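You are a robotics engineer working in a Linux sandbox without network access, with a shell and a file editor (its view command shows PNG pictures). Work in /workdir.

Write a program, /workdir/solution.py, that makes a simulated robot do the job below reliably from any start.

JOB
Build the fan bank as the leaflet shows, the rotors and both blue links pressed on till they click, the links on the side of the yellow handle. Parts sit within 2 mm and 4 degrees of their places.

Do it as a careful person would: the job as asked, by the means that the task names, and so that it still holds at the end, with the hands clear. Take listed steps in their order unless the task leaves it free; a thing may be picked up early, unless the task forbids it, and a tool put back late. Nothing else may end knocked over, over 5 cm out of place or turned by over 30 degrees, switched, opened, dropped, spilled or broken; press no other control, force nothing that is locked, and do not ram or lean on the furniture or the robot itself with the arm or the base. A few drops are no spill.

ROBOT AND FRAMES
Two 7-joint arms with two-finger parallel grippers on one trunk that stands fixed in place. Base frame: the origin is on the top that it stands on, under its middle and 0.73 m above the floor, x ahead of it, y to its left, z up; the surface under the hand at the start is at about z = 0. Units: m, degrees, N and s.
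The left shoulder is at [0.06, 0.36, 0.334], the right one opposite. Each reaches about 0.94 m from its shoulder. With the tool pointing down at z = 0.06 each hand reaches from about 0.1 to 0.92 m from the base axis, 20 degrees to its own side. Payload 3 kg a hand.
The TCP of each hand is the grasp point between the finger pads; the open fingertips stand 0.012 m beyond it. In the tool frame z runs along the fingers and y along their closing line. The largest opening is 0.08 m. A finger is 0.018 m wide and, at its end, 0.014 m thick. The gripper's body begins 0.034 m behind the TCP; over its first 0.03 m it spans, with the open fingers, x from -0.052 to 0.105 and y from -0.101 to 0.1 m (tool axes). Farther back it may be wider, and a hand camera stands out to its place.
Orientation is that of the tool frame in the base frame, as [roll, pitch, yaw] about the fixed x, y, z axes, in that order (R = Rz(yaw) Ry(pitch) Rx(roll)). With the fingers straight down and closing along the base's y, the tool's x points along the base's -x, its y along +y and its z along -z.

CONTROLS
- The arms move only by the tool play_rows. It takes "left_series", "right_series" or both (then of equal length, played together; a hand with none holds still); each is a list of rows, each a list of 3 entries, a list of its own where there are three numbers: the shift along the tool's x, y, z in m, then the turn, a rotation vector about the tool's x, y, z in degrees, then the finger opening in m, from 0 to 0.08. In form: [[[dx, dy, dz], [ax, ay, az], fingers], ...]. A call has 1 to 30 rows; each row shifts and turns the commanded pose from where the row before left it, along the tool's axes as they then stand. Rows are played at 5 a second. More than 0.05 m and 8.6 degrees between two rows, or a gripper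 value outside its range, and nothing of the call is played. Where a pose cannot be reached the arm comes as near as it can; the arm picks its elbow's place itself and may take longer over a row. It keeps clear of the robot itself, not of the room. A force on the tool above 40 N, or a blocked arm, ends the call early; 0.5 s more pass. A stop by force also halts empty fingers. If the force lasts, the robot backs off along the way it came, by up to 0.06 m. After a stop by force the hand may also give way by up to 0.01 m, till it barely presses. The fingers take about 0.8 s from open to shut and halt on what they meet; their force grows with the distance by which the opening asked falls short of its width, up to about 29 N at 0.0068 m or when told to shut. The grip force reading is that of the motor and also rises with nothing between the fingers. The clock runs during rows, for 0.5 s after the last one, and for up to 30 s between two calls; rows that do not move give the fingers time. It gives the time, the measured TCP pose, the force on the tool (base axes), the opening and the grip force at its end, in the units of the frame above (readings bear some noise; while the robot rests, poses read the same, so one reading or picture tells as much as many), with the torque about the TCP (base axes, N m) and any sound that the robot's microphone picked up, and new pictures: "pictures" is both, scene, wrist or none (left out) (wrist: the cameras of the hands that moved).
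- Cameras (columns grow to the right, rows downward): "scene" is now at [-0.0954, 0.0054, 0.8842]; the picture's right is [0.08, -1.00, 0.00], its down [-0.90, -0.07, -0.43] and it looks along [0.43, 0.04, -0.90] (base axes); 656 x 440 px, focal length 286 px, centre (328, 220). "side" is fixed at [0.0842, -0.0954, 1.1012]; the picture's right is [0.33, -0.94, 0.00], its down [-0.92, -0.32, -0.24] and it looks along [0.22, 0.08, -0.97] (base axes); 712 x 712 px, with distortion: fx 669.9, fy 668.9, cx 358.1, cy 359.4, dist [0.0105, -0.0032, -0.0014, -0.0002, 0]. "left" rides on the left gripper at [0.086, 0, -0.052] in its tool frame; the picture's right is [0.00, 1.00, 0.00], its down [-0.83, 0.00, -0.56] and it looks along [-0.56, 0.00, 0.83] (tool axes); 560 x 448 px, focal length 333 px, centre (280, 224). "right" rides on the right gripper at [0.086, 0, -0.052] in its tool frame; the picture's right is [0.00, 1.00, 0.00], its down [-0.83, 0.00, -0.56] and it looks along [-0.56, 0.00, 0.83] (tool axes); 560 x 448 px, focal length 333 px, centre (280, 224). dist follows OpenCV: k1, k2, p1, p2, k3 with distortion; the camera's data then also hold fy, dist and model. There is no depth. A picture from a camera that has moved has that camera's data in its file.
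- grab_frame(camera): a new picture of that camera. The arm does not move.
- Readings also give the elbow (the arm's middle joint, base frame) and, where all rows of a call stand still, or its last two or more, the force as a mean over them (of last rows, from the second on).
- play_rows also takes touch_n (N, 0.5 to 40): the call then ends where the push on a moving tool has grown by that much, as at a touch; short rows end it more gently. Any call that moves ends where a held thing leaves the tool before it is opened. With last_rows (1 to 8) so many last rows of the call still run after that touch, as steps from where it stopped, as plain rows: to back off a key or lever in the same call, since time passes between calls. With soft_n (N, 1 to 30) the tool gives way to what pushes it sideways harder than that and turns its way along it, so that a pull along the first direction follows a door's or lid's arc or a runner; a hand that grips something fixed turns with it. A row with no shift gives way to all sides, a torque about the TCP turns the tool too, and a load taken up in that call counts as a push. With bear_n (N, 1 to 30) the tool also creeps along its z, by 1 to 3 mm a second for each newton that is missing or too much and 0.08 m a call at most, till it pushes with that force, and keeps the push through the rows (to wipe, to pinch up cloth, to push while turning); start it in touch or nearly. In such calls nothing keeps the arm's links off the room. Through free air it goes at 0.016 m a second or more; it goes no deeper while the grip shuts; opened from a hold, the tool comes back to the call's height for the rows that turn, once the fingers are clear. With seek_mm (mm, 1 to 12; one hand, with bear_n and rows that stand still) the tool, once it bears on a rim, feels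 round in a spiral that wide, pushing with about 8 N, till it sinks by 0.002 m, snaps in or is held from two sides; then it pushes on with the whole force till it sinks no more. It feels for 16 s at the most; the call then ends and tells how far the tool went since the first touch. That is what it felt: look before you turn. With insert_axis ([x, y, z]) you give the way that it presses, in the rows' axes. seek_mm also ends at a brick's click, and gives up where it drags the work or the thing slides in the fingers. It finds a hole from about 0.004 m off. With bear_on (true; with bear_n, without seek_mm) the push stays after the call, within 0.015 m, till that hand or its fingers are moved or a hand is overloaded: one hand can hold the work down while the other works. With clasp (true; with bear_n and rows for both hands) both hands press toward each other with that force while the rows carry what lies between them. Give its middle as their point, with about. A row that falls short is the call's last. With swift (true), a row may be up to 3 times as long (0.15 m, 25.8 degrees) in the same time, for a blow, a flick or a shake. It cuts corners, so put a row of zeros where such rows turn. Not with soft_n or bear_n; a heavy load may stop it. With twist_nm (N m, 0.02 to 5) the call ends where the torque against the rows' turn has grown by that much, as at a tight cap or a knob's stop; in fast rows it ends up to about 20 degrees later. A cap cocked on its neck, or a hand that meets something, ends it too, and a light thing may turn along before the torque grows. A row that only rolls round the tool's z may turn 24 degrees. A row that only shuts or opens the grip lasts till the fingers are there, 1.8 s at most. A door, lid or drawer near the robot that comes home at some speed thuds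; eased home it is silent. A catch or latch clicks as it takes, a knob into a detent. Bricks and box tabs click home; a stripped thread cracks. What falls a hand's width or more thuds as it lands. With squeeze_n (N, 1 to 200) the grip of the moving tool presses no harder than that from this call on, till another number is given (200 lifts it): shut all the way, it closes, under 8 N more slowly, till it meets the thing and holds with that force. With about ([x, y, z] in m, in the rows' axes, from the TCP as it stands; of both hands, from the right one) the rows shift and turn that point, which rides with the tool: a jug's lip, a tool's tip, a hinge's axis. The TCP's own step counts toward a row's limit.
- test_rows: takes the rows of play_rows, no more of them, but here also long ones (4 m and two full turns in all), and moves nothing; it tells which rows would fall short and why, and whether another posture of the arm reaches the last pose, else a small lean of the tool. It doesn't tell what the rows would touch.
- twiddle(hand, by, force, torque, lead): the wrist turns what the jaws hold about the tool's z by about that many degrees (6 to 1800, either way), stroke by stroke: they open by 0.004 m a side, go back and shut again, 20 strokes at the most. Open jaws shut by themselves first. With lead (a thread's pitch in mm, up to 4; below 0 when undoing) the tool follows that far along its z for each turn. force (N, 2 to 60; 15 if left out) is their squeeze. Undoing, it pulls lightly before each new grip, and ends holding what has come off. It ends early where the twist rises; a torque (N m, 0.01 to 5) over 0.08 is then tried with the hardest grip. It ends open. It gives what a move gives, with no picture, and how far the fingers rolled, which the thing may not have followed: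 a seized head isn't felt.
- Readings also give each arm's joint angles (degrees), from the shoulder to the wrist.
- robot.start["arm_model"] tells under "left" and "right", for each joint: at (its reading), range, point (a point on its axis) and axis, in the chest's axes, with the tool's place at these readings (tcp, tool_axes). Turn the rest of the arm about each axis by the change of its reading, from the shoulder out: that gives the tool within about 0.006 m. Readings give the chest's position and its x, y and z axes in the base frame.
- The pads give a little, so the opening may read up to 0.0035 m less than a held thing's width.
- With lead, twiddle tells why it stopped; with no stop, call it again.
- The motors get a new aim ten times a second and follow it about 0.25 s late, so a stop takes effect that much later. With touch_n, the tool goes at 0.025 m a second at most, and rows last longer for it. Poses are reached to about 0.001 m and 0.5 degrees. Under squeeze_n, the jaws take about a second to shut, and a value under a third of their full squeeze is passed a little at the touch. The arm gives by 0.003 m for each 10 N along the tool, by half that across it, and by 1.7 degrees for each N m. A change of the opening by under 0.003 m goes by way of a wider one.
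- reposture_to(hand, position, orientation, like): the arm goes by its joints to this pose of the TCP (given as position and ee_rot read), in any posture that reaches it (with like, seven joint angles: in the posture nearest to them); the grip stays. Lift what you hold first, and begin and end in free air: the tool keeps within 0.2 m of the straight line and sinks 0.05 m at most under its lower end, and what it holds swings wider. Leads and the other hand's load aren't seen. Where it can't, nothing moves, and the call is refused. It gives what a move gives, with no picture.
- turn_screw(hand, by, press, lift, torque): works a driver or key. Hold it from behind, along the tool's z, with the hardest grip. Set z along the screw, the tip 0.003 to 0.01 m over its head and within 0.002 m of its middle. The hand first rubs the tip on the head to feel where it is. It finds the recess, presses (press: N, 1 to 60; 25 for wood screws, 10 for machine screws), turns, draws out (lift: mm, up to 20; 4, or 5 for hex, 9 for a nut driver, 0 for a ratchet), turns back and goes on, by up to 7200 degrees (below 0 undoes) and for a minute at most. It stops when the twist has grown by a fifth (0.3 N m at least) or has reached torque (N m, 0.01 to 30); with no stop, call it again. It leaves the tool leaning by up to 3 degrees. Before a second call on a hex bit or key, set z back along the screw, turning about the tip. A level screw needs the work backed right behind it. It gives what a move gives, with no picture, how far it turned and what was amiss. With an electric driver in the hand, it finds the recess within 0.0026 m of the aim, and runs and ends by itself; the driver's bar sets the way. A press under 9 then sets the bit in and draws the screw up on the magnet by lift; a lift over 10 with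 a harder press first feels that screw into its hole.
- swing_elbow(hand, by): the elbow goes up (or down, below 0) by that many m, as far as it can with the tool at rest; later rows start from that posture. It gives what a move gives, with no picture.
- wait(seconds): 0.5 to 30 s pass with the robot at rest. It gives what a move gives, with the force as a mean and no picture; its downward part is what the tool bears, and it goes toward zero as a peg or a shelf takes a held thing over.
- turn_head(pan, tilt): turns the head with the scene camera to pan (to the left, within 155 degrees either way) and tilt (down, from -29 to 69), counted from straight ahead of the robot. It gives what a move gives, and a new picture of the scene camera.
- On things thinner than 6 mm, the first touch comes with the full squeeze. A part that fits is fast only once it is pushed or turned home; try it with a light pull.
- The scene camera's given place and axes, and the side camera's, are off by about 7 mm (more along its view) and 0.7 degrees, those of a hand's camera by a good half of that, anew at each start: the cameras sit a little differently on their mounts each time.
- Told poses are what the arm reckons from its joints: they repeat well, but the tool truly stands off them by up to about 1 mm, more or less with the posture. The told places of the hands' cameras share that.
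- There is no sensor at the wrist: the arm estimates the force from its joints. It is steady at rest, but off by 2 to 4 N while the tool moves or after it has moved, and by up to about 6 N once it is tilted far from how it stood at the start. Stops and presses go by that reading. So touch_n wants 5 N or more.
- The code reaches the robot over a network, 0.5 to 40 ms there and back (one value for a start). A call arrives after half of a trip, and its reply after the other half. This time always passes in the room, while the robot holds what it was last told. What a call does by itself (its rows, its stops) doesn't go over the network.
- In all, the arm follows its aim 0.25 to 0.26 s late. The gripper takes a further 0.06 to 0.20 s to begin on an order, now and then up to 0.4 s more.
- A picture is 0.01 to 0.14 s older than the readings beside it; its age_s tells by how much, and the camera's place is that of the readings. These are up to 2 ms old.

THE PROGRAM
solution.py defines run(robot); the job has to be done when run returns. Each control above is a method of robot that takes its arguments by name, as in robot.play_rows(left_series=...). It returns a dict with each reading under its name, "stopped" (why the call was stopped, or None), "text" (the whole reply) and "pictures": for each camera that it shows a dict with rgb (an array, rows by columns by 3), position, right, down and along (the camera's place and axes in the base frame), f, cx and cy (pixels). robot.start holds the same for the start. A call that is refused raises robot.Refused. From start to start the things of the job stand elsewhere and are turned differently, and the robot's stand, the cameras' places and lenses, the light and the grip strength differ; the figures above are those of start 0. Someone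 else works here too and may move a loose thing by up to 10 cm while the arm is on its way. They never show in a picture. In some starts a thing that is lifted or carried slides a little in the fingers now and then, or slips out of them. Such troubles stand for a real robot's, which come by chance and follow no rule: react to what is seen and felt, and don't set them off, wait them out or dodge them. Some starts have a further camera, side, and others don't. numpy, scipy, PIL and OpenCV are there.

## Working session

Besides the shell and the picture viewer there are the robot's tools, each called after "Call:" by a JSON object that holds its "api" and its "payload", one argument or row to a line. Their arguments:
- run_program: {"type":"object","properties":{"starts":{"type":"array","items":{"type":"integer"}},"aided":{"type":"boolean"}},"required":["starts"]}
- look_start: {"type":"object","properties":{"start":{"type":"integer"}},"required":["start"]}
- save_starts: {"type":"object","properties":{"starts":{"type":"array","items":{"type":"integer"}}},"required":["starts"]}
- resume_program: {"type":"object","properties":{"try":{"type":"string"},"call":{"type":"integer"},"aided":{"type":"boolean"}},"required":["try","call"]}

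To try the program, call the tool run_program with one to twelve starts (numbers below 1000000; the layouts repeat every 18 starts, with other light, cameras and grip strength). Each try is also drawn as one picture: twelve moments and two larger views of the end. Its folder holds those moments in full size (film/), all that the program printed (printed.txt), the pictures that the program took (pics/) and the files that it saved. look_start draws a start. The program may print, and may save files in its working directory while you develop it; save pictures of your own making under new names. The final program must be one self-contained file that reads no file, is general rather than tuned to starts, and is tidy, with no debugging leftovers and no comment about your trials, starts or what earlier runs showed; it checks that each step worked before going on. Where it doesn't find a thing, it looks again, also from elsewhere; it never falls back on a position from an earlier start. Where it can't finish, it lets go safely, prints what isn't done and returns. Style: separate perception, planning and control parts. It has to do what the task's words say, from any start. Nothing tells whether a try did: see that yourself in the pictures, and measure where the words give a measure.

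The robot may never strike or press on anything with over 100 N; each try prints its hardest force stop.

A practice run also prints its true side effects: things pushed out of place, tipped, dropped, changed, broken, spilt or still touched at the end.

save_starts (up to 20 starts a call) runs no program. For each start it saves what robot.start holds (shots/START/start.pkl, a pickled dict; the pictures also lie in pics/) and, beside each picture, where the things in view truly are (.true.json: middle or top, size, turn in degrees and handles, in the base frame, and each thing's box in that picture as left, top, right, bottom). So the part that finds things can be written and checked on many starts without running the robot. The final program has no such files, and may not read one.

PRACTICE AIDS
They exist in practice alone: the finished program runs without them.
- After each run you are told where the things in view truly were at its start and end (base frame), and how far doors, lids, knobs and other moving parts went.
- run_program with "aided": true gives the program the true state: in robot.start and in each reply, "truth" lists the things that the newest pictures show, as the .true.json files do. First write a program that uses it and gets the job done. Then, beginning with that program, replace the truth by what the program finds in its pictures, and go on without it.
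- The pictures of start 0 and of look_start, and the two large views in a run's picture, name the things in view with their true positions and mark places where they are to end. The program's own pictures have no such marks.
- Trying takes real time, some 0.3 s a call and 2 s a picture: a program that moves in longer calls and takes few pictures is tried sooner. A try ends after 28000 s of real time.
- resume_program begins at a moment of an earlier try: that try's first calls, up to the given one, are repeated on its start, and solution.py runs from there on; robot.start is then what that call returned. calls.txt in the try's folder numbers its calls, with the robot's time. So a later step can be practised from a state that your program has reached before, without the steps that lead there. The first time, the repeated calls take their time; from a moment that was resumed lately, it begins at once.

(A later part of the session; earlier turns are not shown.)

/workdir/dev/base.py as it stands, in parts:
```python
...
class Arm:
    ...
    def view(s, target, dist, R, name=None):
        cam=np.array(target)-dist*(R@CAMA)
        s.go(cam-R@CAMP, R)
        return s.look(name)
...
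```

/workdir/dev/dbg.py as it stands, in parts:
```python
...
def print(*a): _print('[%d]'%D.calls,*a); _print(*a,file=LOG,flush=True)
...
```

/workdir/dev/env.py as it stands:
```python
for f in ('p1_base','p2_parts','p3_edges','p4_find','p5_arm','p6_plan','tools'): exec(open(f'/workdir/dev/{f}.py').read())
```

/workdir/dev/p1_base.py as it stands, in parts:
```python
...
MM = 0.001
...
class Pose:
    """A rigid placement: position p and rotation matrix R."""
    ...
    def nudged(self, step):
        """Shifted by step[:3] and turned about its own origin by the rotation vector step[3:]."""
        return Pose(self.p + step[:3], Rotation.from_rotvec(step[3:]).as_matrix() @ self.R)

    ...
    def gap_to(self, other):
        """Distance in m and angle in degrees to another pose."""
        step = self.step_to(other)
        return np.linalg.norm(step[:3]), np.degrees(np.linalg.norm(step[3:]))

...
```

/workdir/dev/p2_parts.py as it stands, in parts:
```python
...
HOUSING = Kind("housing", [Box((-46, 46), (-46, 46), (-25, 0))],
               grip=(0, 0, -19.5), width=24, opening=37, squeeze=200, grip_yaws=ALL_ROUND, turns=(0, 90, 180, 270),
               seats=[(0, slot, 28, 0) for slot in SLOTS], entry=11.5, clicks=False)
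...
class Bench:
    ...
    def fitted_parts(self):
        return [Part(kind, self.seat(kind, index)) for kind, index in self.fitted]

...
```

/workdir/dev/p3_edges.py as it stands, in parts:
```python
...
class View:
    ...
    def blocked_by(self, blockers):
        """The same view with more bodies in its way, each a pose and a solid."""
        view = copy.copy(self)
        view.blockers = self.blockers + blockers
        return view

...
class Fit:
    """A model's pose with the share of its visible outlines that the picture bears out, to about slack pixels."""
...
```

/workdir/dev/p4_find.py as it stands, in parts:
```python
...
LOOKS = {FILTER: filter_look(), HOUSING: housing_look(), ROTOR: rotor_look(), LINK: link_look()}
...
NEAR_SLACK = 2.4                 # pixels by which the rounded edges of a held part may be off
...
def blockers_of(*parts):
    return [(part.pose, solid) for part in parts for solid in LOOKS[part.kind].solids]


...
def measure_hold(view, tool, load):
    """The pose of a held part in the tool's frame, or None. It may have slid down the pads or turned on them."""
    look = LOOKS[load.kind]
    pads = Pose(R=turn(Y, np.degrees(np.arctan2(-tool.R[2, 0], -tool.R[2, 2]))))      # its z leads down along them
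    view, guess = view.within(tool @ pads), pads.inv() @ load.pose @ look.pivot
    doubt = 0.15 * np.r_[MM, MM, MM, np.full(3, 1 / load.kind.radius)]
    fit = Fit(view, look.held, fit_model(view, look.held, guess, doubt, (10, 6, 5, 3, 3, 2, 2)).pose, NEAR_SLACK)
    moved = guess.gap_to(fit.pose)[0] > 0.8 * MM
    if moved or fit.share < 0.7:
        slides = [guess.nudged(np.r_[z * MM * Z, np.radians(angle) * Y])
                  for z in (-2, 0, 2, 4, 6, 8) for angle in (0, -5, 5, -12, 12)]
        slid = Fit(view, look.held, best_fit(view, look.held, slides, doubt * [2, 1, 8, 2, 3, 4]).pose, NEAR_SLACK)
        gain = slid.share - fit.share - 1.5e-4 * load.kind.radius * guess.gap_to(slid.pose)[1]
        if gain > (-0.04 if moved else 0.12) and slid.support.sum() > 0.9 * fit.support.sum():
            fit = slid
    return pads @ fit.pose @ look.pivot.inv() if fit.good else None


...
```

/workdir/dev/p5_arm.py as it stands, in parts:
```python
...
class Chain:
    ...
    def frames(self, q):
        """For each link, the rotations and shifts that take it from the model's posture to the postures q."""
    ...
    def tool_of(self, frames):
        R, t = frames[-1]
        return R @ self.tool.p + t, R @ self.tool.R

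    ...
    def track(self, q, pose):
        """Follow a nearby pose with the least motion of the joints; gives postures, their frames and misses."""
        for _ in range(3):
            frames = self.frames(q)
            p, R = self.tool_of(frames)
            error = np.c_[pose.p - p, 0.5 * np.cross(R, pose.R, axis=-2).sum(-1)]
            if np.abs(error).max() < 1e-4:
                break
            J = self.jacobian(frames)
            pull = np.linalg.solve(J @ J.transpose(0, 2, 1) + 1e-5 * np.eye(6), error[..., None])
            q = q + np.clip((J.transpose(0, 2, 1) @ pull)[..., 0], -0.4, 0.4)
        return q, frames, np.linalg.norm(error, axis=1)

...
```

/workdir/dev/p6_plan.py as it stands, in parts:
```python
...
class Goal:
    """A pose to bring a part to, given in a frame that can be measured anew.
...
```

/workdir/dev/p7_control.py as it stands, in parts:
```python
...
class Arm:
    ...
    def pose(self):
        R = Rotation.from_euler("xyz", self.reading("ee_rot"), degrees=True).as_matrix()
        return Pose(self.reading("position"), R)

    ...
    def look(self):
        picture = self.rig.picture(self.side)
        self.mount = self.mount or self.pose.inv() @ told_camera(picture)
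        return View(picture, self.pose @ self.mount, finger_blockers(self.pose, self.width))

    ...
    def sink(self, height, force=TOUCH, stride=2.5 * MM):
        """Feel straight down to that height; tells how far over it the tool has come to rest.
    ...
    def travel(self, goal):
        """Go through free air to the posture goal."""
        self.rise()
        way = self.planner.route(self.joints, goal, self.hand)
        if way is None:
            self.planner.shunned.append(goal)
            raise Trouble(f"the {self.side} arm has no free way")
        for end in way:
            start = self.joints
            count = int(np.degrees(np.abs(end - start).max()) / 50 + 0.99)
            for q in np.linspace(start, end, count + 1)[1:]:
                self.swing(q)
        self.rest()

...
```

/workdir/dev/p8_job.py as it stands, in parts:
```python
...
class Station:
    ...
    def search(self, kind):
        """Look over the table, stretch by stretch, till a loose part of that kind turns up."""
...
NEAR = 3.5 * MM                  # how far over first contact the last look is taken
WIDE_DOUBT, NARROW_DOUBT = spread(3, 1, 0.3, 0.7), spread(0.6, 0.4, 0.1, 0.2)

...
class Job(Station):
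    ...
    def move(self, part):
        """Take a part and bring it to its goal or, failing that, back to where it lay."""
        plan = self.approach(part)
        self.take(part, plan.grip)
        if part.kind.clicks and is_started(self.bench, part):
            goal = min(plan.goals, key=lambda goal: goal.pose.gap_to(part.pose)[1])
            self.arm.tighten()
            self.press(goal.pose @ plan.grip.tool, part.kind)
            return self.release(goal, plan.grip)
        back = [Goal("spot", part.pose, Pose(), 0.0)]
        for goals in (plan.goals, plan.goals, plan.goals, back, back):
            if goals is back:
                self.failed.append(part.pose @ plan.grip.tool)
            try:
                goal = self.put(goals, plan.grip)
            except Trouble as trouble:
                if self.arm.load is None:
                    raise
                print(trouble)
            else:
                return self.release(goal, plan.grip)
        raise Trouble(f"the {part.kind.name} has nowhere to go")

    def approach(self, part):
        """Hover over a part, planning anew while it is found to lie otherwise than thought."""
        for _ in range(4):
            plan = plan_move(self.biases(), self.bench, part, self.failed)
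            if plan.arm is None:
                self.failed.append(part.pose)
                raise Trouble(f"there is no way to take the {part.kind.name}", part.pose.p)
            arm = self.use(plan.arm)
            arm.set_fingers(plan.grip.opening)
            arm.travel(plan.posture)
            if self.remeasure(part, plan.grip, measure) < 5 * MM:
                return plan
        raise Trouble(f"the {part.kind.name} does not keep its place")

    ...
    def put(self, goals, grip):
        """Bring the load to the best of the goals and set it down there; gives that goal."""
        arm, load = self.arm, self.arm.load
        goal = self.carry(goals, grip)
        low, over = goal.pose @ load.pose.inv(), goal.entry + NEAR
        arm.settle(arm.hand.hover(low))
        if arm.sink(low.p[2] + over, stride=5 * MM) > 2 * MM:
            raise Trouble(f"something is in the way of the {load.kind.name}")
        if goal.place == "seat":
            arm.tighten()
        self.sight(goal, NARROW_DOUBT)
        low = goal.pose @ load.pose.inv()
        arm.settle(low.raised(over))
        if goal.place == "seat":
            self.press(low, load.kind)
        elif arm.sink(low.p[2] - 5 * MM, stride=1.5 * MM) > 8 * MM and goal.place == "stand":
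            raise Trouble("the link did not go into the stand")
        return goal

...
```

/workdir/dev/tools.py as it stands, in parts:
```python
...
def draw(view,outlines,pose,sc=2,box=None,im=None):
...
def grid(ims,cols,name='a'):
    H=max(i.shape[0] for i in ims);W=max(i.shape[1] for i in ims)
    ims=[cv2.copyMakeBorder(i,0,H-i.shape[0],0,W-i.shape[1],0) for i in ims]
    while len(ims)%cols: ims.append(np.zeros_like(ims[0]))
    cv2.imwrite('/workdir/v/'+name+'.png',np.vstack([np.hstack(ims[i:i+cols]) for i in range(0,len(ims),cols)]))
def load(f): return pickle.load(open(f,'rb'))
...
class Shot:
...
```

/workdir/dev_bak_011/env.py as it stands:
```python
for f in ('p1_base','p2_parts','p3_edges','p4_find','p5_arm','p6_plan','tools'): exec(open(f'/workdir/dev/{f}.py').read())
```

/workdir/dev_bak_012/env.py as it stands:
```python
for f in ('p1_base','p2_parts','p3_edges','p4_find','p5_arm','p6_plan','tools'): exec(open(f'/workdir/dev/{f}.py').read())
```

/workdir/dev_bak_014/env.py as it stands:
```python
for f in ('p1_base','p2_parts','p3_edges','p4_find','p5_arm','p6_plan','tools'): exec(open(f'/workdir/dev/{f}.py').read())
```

```bash
cd /workdir; python - <<'EOF'
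def sub(f,a,b,n=1):
    s=open(f).read(); assert s.count(a)==n,(f,a,s.count(a)); open(f,'w').write(s.replace(a,b))
sub('dev/p4_find.py','''        slides = [guess.nudged(np.r_[z * MM * Z, np.radians(angle) * Y])
                  for z in (-2, 0, 2, 4, 6, 8) for angle in (0, -5, 5, -12, 12)]
''','''        turns = [angle * Y for angle in (0, -5, 5, -12, 12)]
        turns += [angle * Z for angle in (-4, 4, -9, 9, -15, 15) if load.kind is HOUSING]
        slides = [guess.nudged(np.r_[z * MM * Z, np.radians(twist)]) for z in (-2, 0, 2, 4, 6, 8) for twist in turns]
''')
sub('dev/p4_find.py','It may have slid down the pads or turned on them."""','It may have slid down the pads or turned in them."""')
J='dev/p8_job.py'
sub(J,'''        back = [Goal("spot", part.pose, Pose(), 0.0)]
        for goals in (plan.goals, plan.goals, plan.goals, back, back):
            if goals is back:
                self.failed.append(part.pose @ plan.grip.tool)
            try:
                goal = self.put(goals, plan.grip)
''','''        goals, hold = plan.goals, self.arm.load.pose
        for attempt in range(5):
            if attempt == 3:
                self.failed.append(part.pose @ plan.grip.tool)
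            if attempt == 3 or (attempt and hold.gap_to(self.arm.load.pose)[0] > WEAK_HOLD):
                goals = [Goal("spot", part.pose, Pose(), 0.0)]
            try:
                goal = self.put(goals, plan.grip)
''')
sub(J,'''"""Take a part and bring it to its goal or, failing that, back to where it lay."""''','''"""Take a part and bring it to its goal or, failing that, back to where it lay for a new grip."""''')
sub(J,'''WIDE_DOUBT, NARROW_DOUBT''','''WEAK_HOLD = 3.5 * MM             # a part that has slid so far in the fingers may tip at a touch
WIDE_DOUBT, NARROW_DOUBT''')
sub(J,'arm.sink(low.p[2] - 5 * MM, stride=1.5 * MM) > 8 * MM','arm.sink(low.p[2] - 2 * MM, stride=1.5 * MM) > 5 * MM')
C='dev/p7_control.py'
sub(C,'''        """Go through free air to the posture goal."""''','''        """Go through free air to the posture goal; with a load, in stages too short to pick up speed."""''')
sub(C,'''            count = int(np.degrees(np.abs(end - start).max()) / 50 + 0.99)
''','''            places, _ = self.chain.tool_of(self.chain.frames(np.linspace(start, end, 12)))
            length = np.linalg.norm(np.diff(places, axis=0), axis=1).sum()
            count = int(max(np.degrees(np.abs(end - start).max()) / 50, length / 0.08 if self.load else 0) + 0.99)
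''')
sub(C,'''        for _ in range(4):
            distance, angle = self.pose.gap_to(target)
            if (distance < 0.35 * MM and angle < 0.2)''','''        for _ in range(3):
            distance, angle = self.pose.gap_to(target)
            if (distance < 0.4 * MM and angle < 0.25)''')
EOF
cat dev/t_hold.py; cat > dev/t_x.py <<'EOF'
exec(open('/workdir/dev/env.py').read())
import re
for d in sorted(glob.glob('/workdir/runs/01[3467]_*')):
    R=os.path.basename(d); L=open(d+'/log.txt').read().splitlines()
    for l in L:
        m=re.search(r'v(\d+) hold (.*) (\d\.\d\d)$',l)
        if not m or (float(m[3])>0.72 and 'None' not in m[2]): continue
        s=Shot(R,int(m[1])); t0=time.time(); v=s.view.blocked_by(blockers_of(*s.bench.fitted_parts())); h=measure_hold(v,s.tool,s.load); look=LOOKS[s.load.kind]
        print(R,m[1],s.load.kind.name,'w%.1f'%(s.w*1000),m[2],m[3],'->',dp(s.load.pose,h),'%.2f'%Fit(v,look.held,s.tool@(h or s.load.pose)@look.pivot,NEAR_SLACK).share,'%.1fs'%(time.time()-t0))
EOF
python dev/t_x.py
```

```text
exec(open('/workdir/dev/env.py').read())
import re
def seqs(runs):
    for R in runs:
        cur=[]
        for f in sorted(glob.glob('/workdir/runs/%s/v*.pkl'%R)):
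            n=int(f[-7:-4]); d=load(f)
            if d['load'] and (not cur or (d['load'][0]==cur[-1][1] and abs(d['w']-cur[-1][2])<1e-3)): cur.append((n,d['load'][0],d['w']))
            else:
                if cur: yield R,[c[0] for c in cur]
                cur=[(n,d['load'][0],d['w'])] if d['load'] else []
def evaluate(runs,kinds,verbose=False,tweak=None):
    out={}
    for R,ns in seqs(runs):
        s=Shot(R,ns[0]); k=s.load.kind
        if k not in kinds: continue
        if R=='011_start3' and ns[0]>100: continue
        c=np.array((0,0,6.5) if k is LINK else k.grip)*MM; ld=Part(k,s.load.pose.shifted(-s.load.pose(c)[1]*Y)); p0=ld.pose; ps_=[]; sh=[]
        for n in ns[:3]:
            s=Shot(R,n); v=s.view
            if tweak: v=tweak(s)
            v=v.blocked_by(blockers_of(*[Part(kk,s.bench.seat(kk,i)) for kk,i in s.bench.fitted]))
            h=measure_hold(v,s.tool,ld); ld.pose=h or ld.pose
            sh.append(Fit(v.within(s.tool),LOOKS[k].held,ld.pose@LOOKS[k].pivot,NEAR_SLACK).share); ps_.append(p0.step_to(ld.pose)*np.r_[[1000]*3,[57.3]*3])
        a=np.array(ps_)
        out.setdefault(k.name,[]).append((a[0],a.max(0)-a.min(0),min(sh)))
        if verbose: print(R[-6:],ns[0],k.name[:6],'lean %3d'%np.degrees(np.arcsin(Shot(R,ns[0]).tool.R[2,0])),'first',a[0].round(1),'range',(a.max(0)-a.min(0)).round(1),np.array(sh))
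    for k,v in out.items():
        f=np.array([x[0] for x in v]); r=np.array([x[1] for x in v])
        print(k,len(v),'first mean',f.mean(0),'sd',f.std(0),'| range mean',r.mean(0),'max',r.max(0),'minshare %.2f'%min(x[2] for x in v))
RUNS=['011_start%d'%i for i in range(1,7)]
if __name__=='__main__' and len(sys.argv)>1: evaluate(sys.argv[2:] or RUNS,[KINDS[int(c)] for c in sys.argv[1]],True)
013_start10 46 rotor w30.2 d[-0.   0.  -0.1] [ 0.1 -0.5 -0. ] 0.67 -> d[-0.   0.  -0.1] [ 0.1 -0.5 -0. ] 0.67 0.3s
013_start10 48 rotor w30.2 d[-0.  -0.1 -0. ] [-0.1  0.1  0. ] 0.69 -> d[-0.  -0.1 -0. ] [-0.1  0.1  0. ] 0.69 0.3s
014_start108 34 housing w10.4 None 0.11 -> None 0.11 2.2s
014_start109 40 rotor w30.6 None 0.09 -> None 0.09 0.3s
014_start110 55 rotor w30.5 None 0.17 -> None 0.17 0.3s
014_start110 56 rotor w30.5 d[-1.   0.1  0.6] [ 0.7  9.6 -0.7] 0.57 -> d[-1.   0.1  0.6] [ 0.7  9.6 -0.7] 0.57 0.3s
014_start110 57 rotor w30.5 None 0.45 -> None 0.45 0.3s
016_start1 28 housing w10.3 None 0.13 -> None 0.13 2.2s
016_start1 75 link w25.6 d[-0.  -0.4 -0.1] [-0.6 -0.1 -1.1] 0.65 -> d[-0.  -0.4 -0.1] [-0.6 -0.1 -1.1] 0.65 0.5s
016_start109 40 rotor w30.9 None 0.10 -> None 0.10 0.3s
016_start109 74 link w25.7 d[ 0.  -0.3  0. ] [-0.4 -0.3 -0.6] 0.65 -> d[ 0.  -0.3  0. ] [-0.4 -0.3 -0.6] 0.65 0.5s
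016_start6 61 link w25.6 d[ 0.1 -0.2  0.1] [-0.4  0.7 -0.3] 0.69 -> d[ 0.1 -0.2  0.1] [-0.4  0.7 -0.3] 0.69 0.5s
017_start204 61 link w25.8 d[ 0.1 -0.3  0.1] [ 0.   0.  -0.4] 0.69 -> d[ 0.1 -0.3  0.1] [ 0.   0.  -0.4] 0.69 0.5s
017_start207 35 housing w22.6 d[-0.  -0.   0.3] [-0.2  0.  -0.4] 0.58 -> d[ 0.1 -0.   0.3] [0.4 0.1 3.5] 0.90 2.4s
017_start210 73 link w7.6 d[-0.1  0.   8.4] [ 0.1 -6.5 -0.3] 0.63 -> d[-0.1  0.   8.4] [ 0.1 -6.5 -0.3] 0.63 0.4s
```

```bash
cd /workdir && grep -n -B6 -A26 " v55 hold" runs/014_start110/log.txt | cut -c1-170; cat > dev/t_x.py <<'EOF'
exec(open('/workdir/dev/env.py').read())
R='014_start110'; ims=[]
for n in (54,55,56,57):
    s=Shot(R,n); nx=Shot(R,n+1); h=(nx.load or s.load).pose; k=s.load.kind; look=LOOKS[k]
    T=[t for t in s.d['truth'] or [] if k.name in t['name']]; w=s.tool@h
    t=min(T,key=lambda t:np.linalg.norm(w.p-t['centre'])) if T else None
    print(n,'tool',ps(s.tool),'hold',ps(h),'mid',w((0,0,-0.0125 if k is HOUSING else -0.010))*1000,'tilt %.1f'%w.tilt,t and (t['centre'],t['tilt']))
    ims.append(draw(s.view,look.held,w@look.pivot,1))
grid(ims,4)
EOF
python dev/t_x.py
```

```text
105-[295 339s]   v53 carrier d[ 0.5  0.1 -0.2] [ 0.   0.2 -0.3] 0.85
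106-[300 344s]     sink to 77.9 F7 left -0.3 F [-0.3  1.8  0.6]
107-[301 344s]   v54 hold d[0. 0. 0.] [ 0.1 -0.  -0. ] 0.82
108-[301 344s]   v54 carrier d[ 0.   0.3 -0. ] [-0.  -0.1  0.1] 0.84
109-[307 351s]     sink to 48.3 F7 left 18.7 F [0.7 0.3 2. ]
110-the rotor stopped 14 mm over its seat
111:[309 353s]   v55 hold None 0.17
112-[312 355s]   v56 hold d[-1.   0.1  0.6] [ 0.7  9.6 -0.7] 0.57
113-[312 355s]   v56 carrier d[-0.1  0.3 -0.2] [-0.   0.2  0.1] 0.78
114-[317 360s]     sink to 77.8 F7 left 0.4 F [0.6 0.9 0.4]
115-[318 360s]   v57 hold None 0.45
116-[318 360s]   v57 carrier d[-0.  -0.1  0. ] [-0.1 -0.1  0. ] 0.76
117-[323 368s]    ! play_rows heard: snap
118-[324 369s]     sink to 48.2 F7 left 5.6 F [-0.6  1.1  2. ]
119-[324 369s]     pressed rotor left 0.5 d[ 1.  -1.   0.5] [-0.2  0.1  0. ]
120-[327 372s]   v58 carrier d[-0.1  0.3  0.1] [ 0.  -0.   0.1] 0.82
121-[327 372s]   v58 measure rotor [250.5 -65.6  46.1] [-0.1 -0.   0.3] d[ 0.4 -0.7  0.1] [-0.  -0.1 -0. ] 0.85   TRUE [250. -64.  36.] y1.0 t0
122-[327 372s]   SEATED rotor 1
123-[327 372s] PLAN rotor [ 355.4 -399.    34. ] [ 0.  0. -0.] left cost 0.9 lean -9 open 45 seat [ 58  65  19  56 -16  52 -17]
124-[332 380s]   v59 measure rotor [ 354.8 -400.4   34. ] [-0.  0. -0.] d[-0.6 -1.4  0. ] [-0.  0. -0.] 0.87   TRUE [ 355. -400.   24.] y-90.0 t0
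125-[337 385s]     sink to 50.9 F7 left -0.5 F [-1.5  0.7  0.9]
126-[338 385s]   v60 measure rotor [ 354.8 -400.7   34. ] [-0.  0. -0.] d[-0.  -0.2 -0. ] [ 0. -0.  0.] 0.80   TRUE [ 355. -400.   24.] y-90.0 t0
127-[343 390s]     sink to 40.6 F7 left 0.1 F [-1.4  0.8  0.8]
128-[344 391s]     grasp True 30.5 26.7
129-[346 393s]   v61 hold d[-0.2 -0.  -0.3] [ 0.  0. -0.] 0.84
130-[351 400s]   v62 hold d[-0. -0.  0.] [0. 0. 0.] 0.92
131-[351 400s]   v62 carrier d[ 0.5 -0.2 -0.2] [ 0.1  0.1 -0.1] 0.84
132-[356 404s]     sink to 76.7 F7 left 0.3 F [-1.3  1.3  1.4]
133-[357 404s]   v63 hold d[-0. -0.  0.] [ 0.  0. -0.] 0.92
134-[357 404s]   v63 carrier d[-0.1 -0.2  0.1] [-0.   0.  -0.1] 0.82
135-[362 412s]    ! play_rows heard: snap
136-[363 413s]     sink to 47.1 F7 left 5.6 F [-1.  -0.4  0.7]
137-[363 413s]     pressed rotor left 0.5 d[-0.7  0.5  0.5] [-0.2  0.1  0.2]
54 tool [250.3 -65.5  77.6] [-179.8   20.1  120. ] hold [ 2.3 -0.1  7.2] [-169.5   17.2   31.5] mid [250.32 -65.83  60.04] tilt 0.4 ([0.25, -0.064, 0.06], 0)
55 tool [249.5 -64.8 103.5] [-179.8   20.1  120. ] hold [ 2.3 -0.1  7.2] [-169.5   17.2   31.5] mid [249.52 -65.13  85.94] tilt 0.4 ([0.248, -0.062, 0.086], 11)
56 tool [250.5 -64.7 103. ] [-179.8   20.2  120. ] hold [1.3 0.1 7.8] [-163.4   24.9   33. ] mid [250.27 -64.66  85.35] tilt 9.5 ([0.249, -0.062, 0.086], 11)
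57 tool [249.2 -62.7  78.2] [178.9  29.7 119.2] hold [1.3 0.1 7.8] [-163.4   24.9   33. ] mid [250.72 -65.02  60.76] tilt 0.2 ([0.25, -0.062, 0.061], 1)
```

View /workdir/v/a.png

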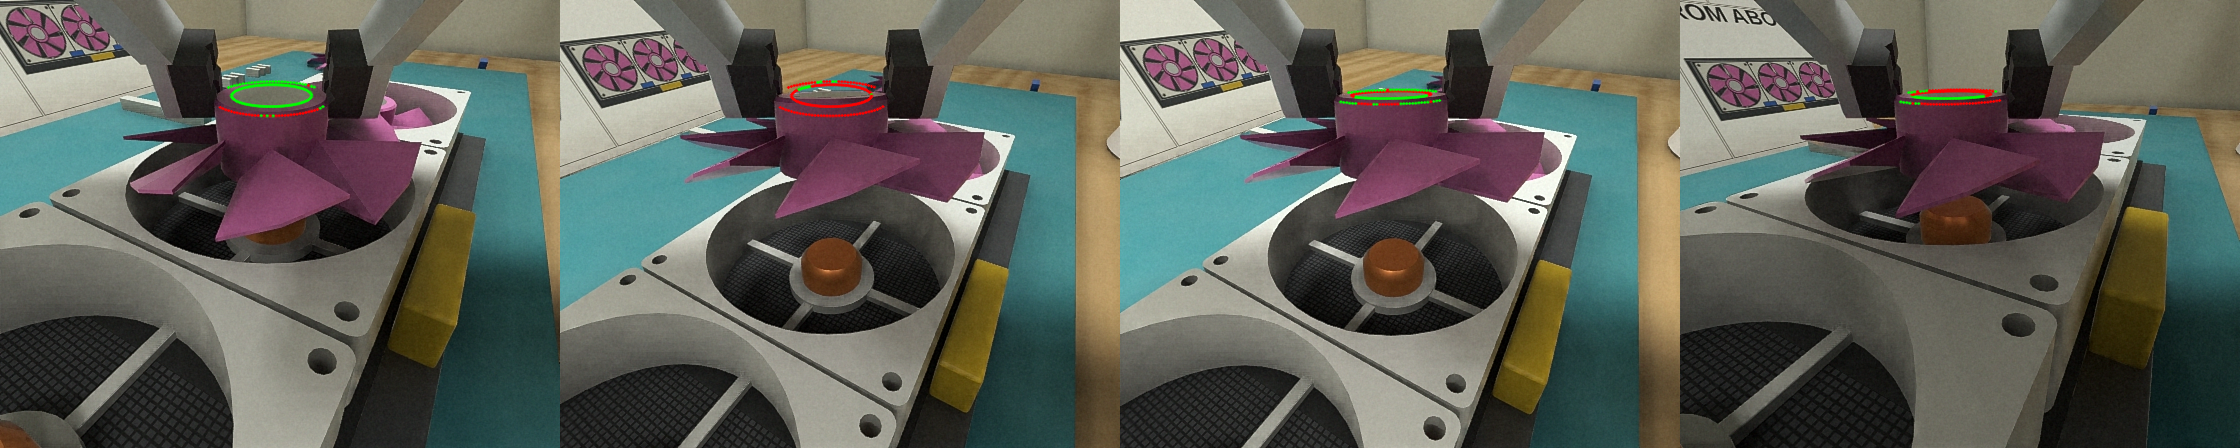

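```bash
cd /workdir && cat build.sh && wc -l dev/p*.py && ls runs | tail -30
```

```text
#!/bin/sh
# build.sh extra-files... : the modules, then the given dev files, into solution.py
cd /workdir/dev
{ for f in p1_base p2_parts p3_edges p4_find p5_arm p6_plan p7_control "$@"; do cat $f.py; printf '\n\n'; done; } | sed -e :a -e '/^\n*$/{$d;N;ba' -e '}' > ../solution.py
python -m py_compile ../solution.py
  178 dev/p1_base.py
  165 dev/p2_parts.py
  246 dev/p3_edges.py
  333 dev/p4_find.py
  117 dev/p5_arm.py
  367 dev/p6_plan.py
  182 dev/p7_control.py
  390 dev/p8_job.py
 1978 total
014_start110
014_start111
014_start112
014_start113
014_start114
014_start115
014_start116
014_start117
014_start118
014_start119
015_start119
016_start1
016_start109
016_start113
016_start119
016_start2
016_start6
017_start200
017_start201
017_start202
017_start203
017_start204
017_start205
017_start206
017_start207
017_start208
017_start209
017_start210
017_start211
018_start202
```

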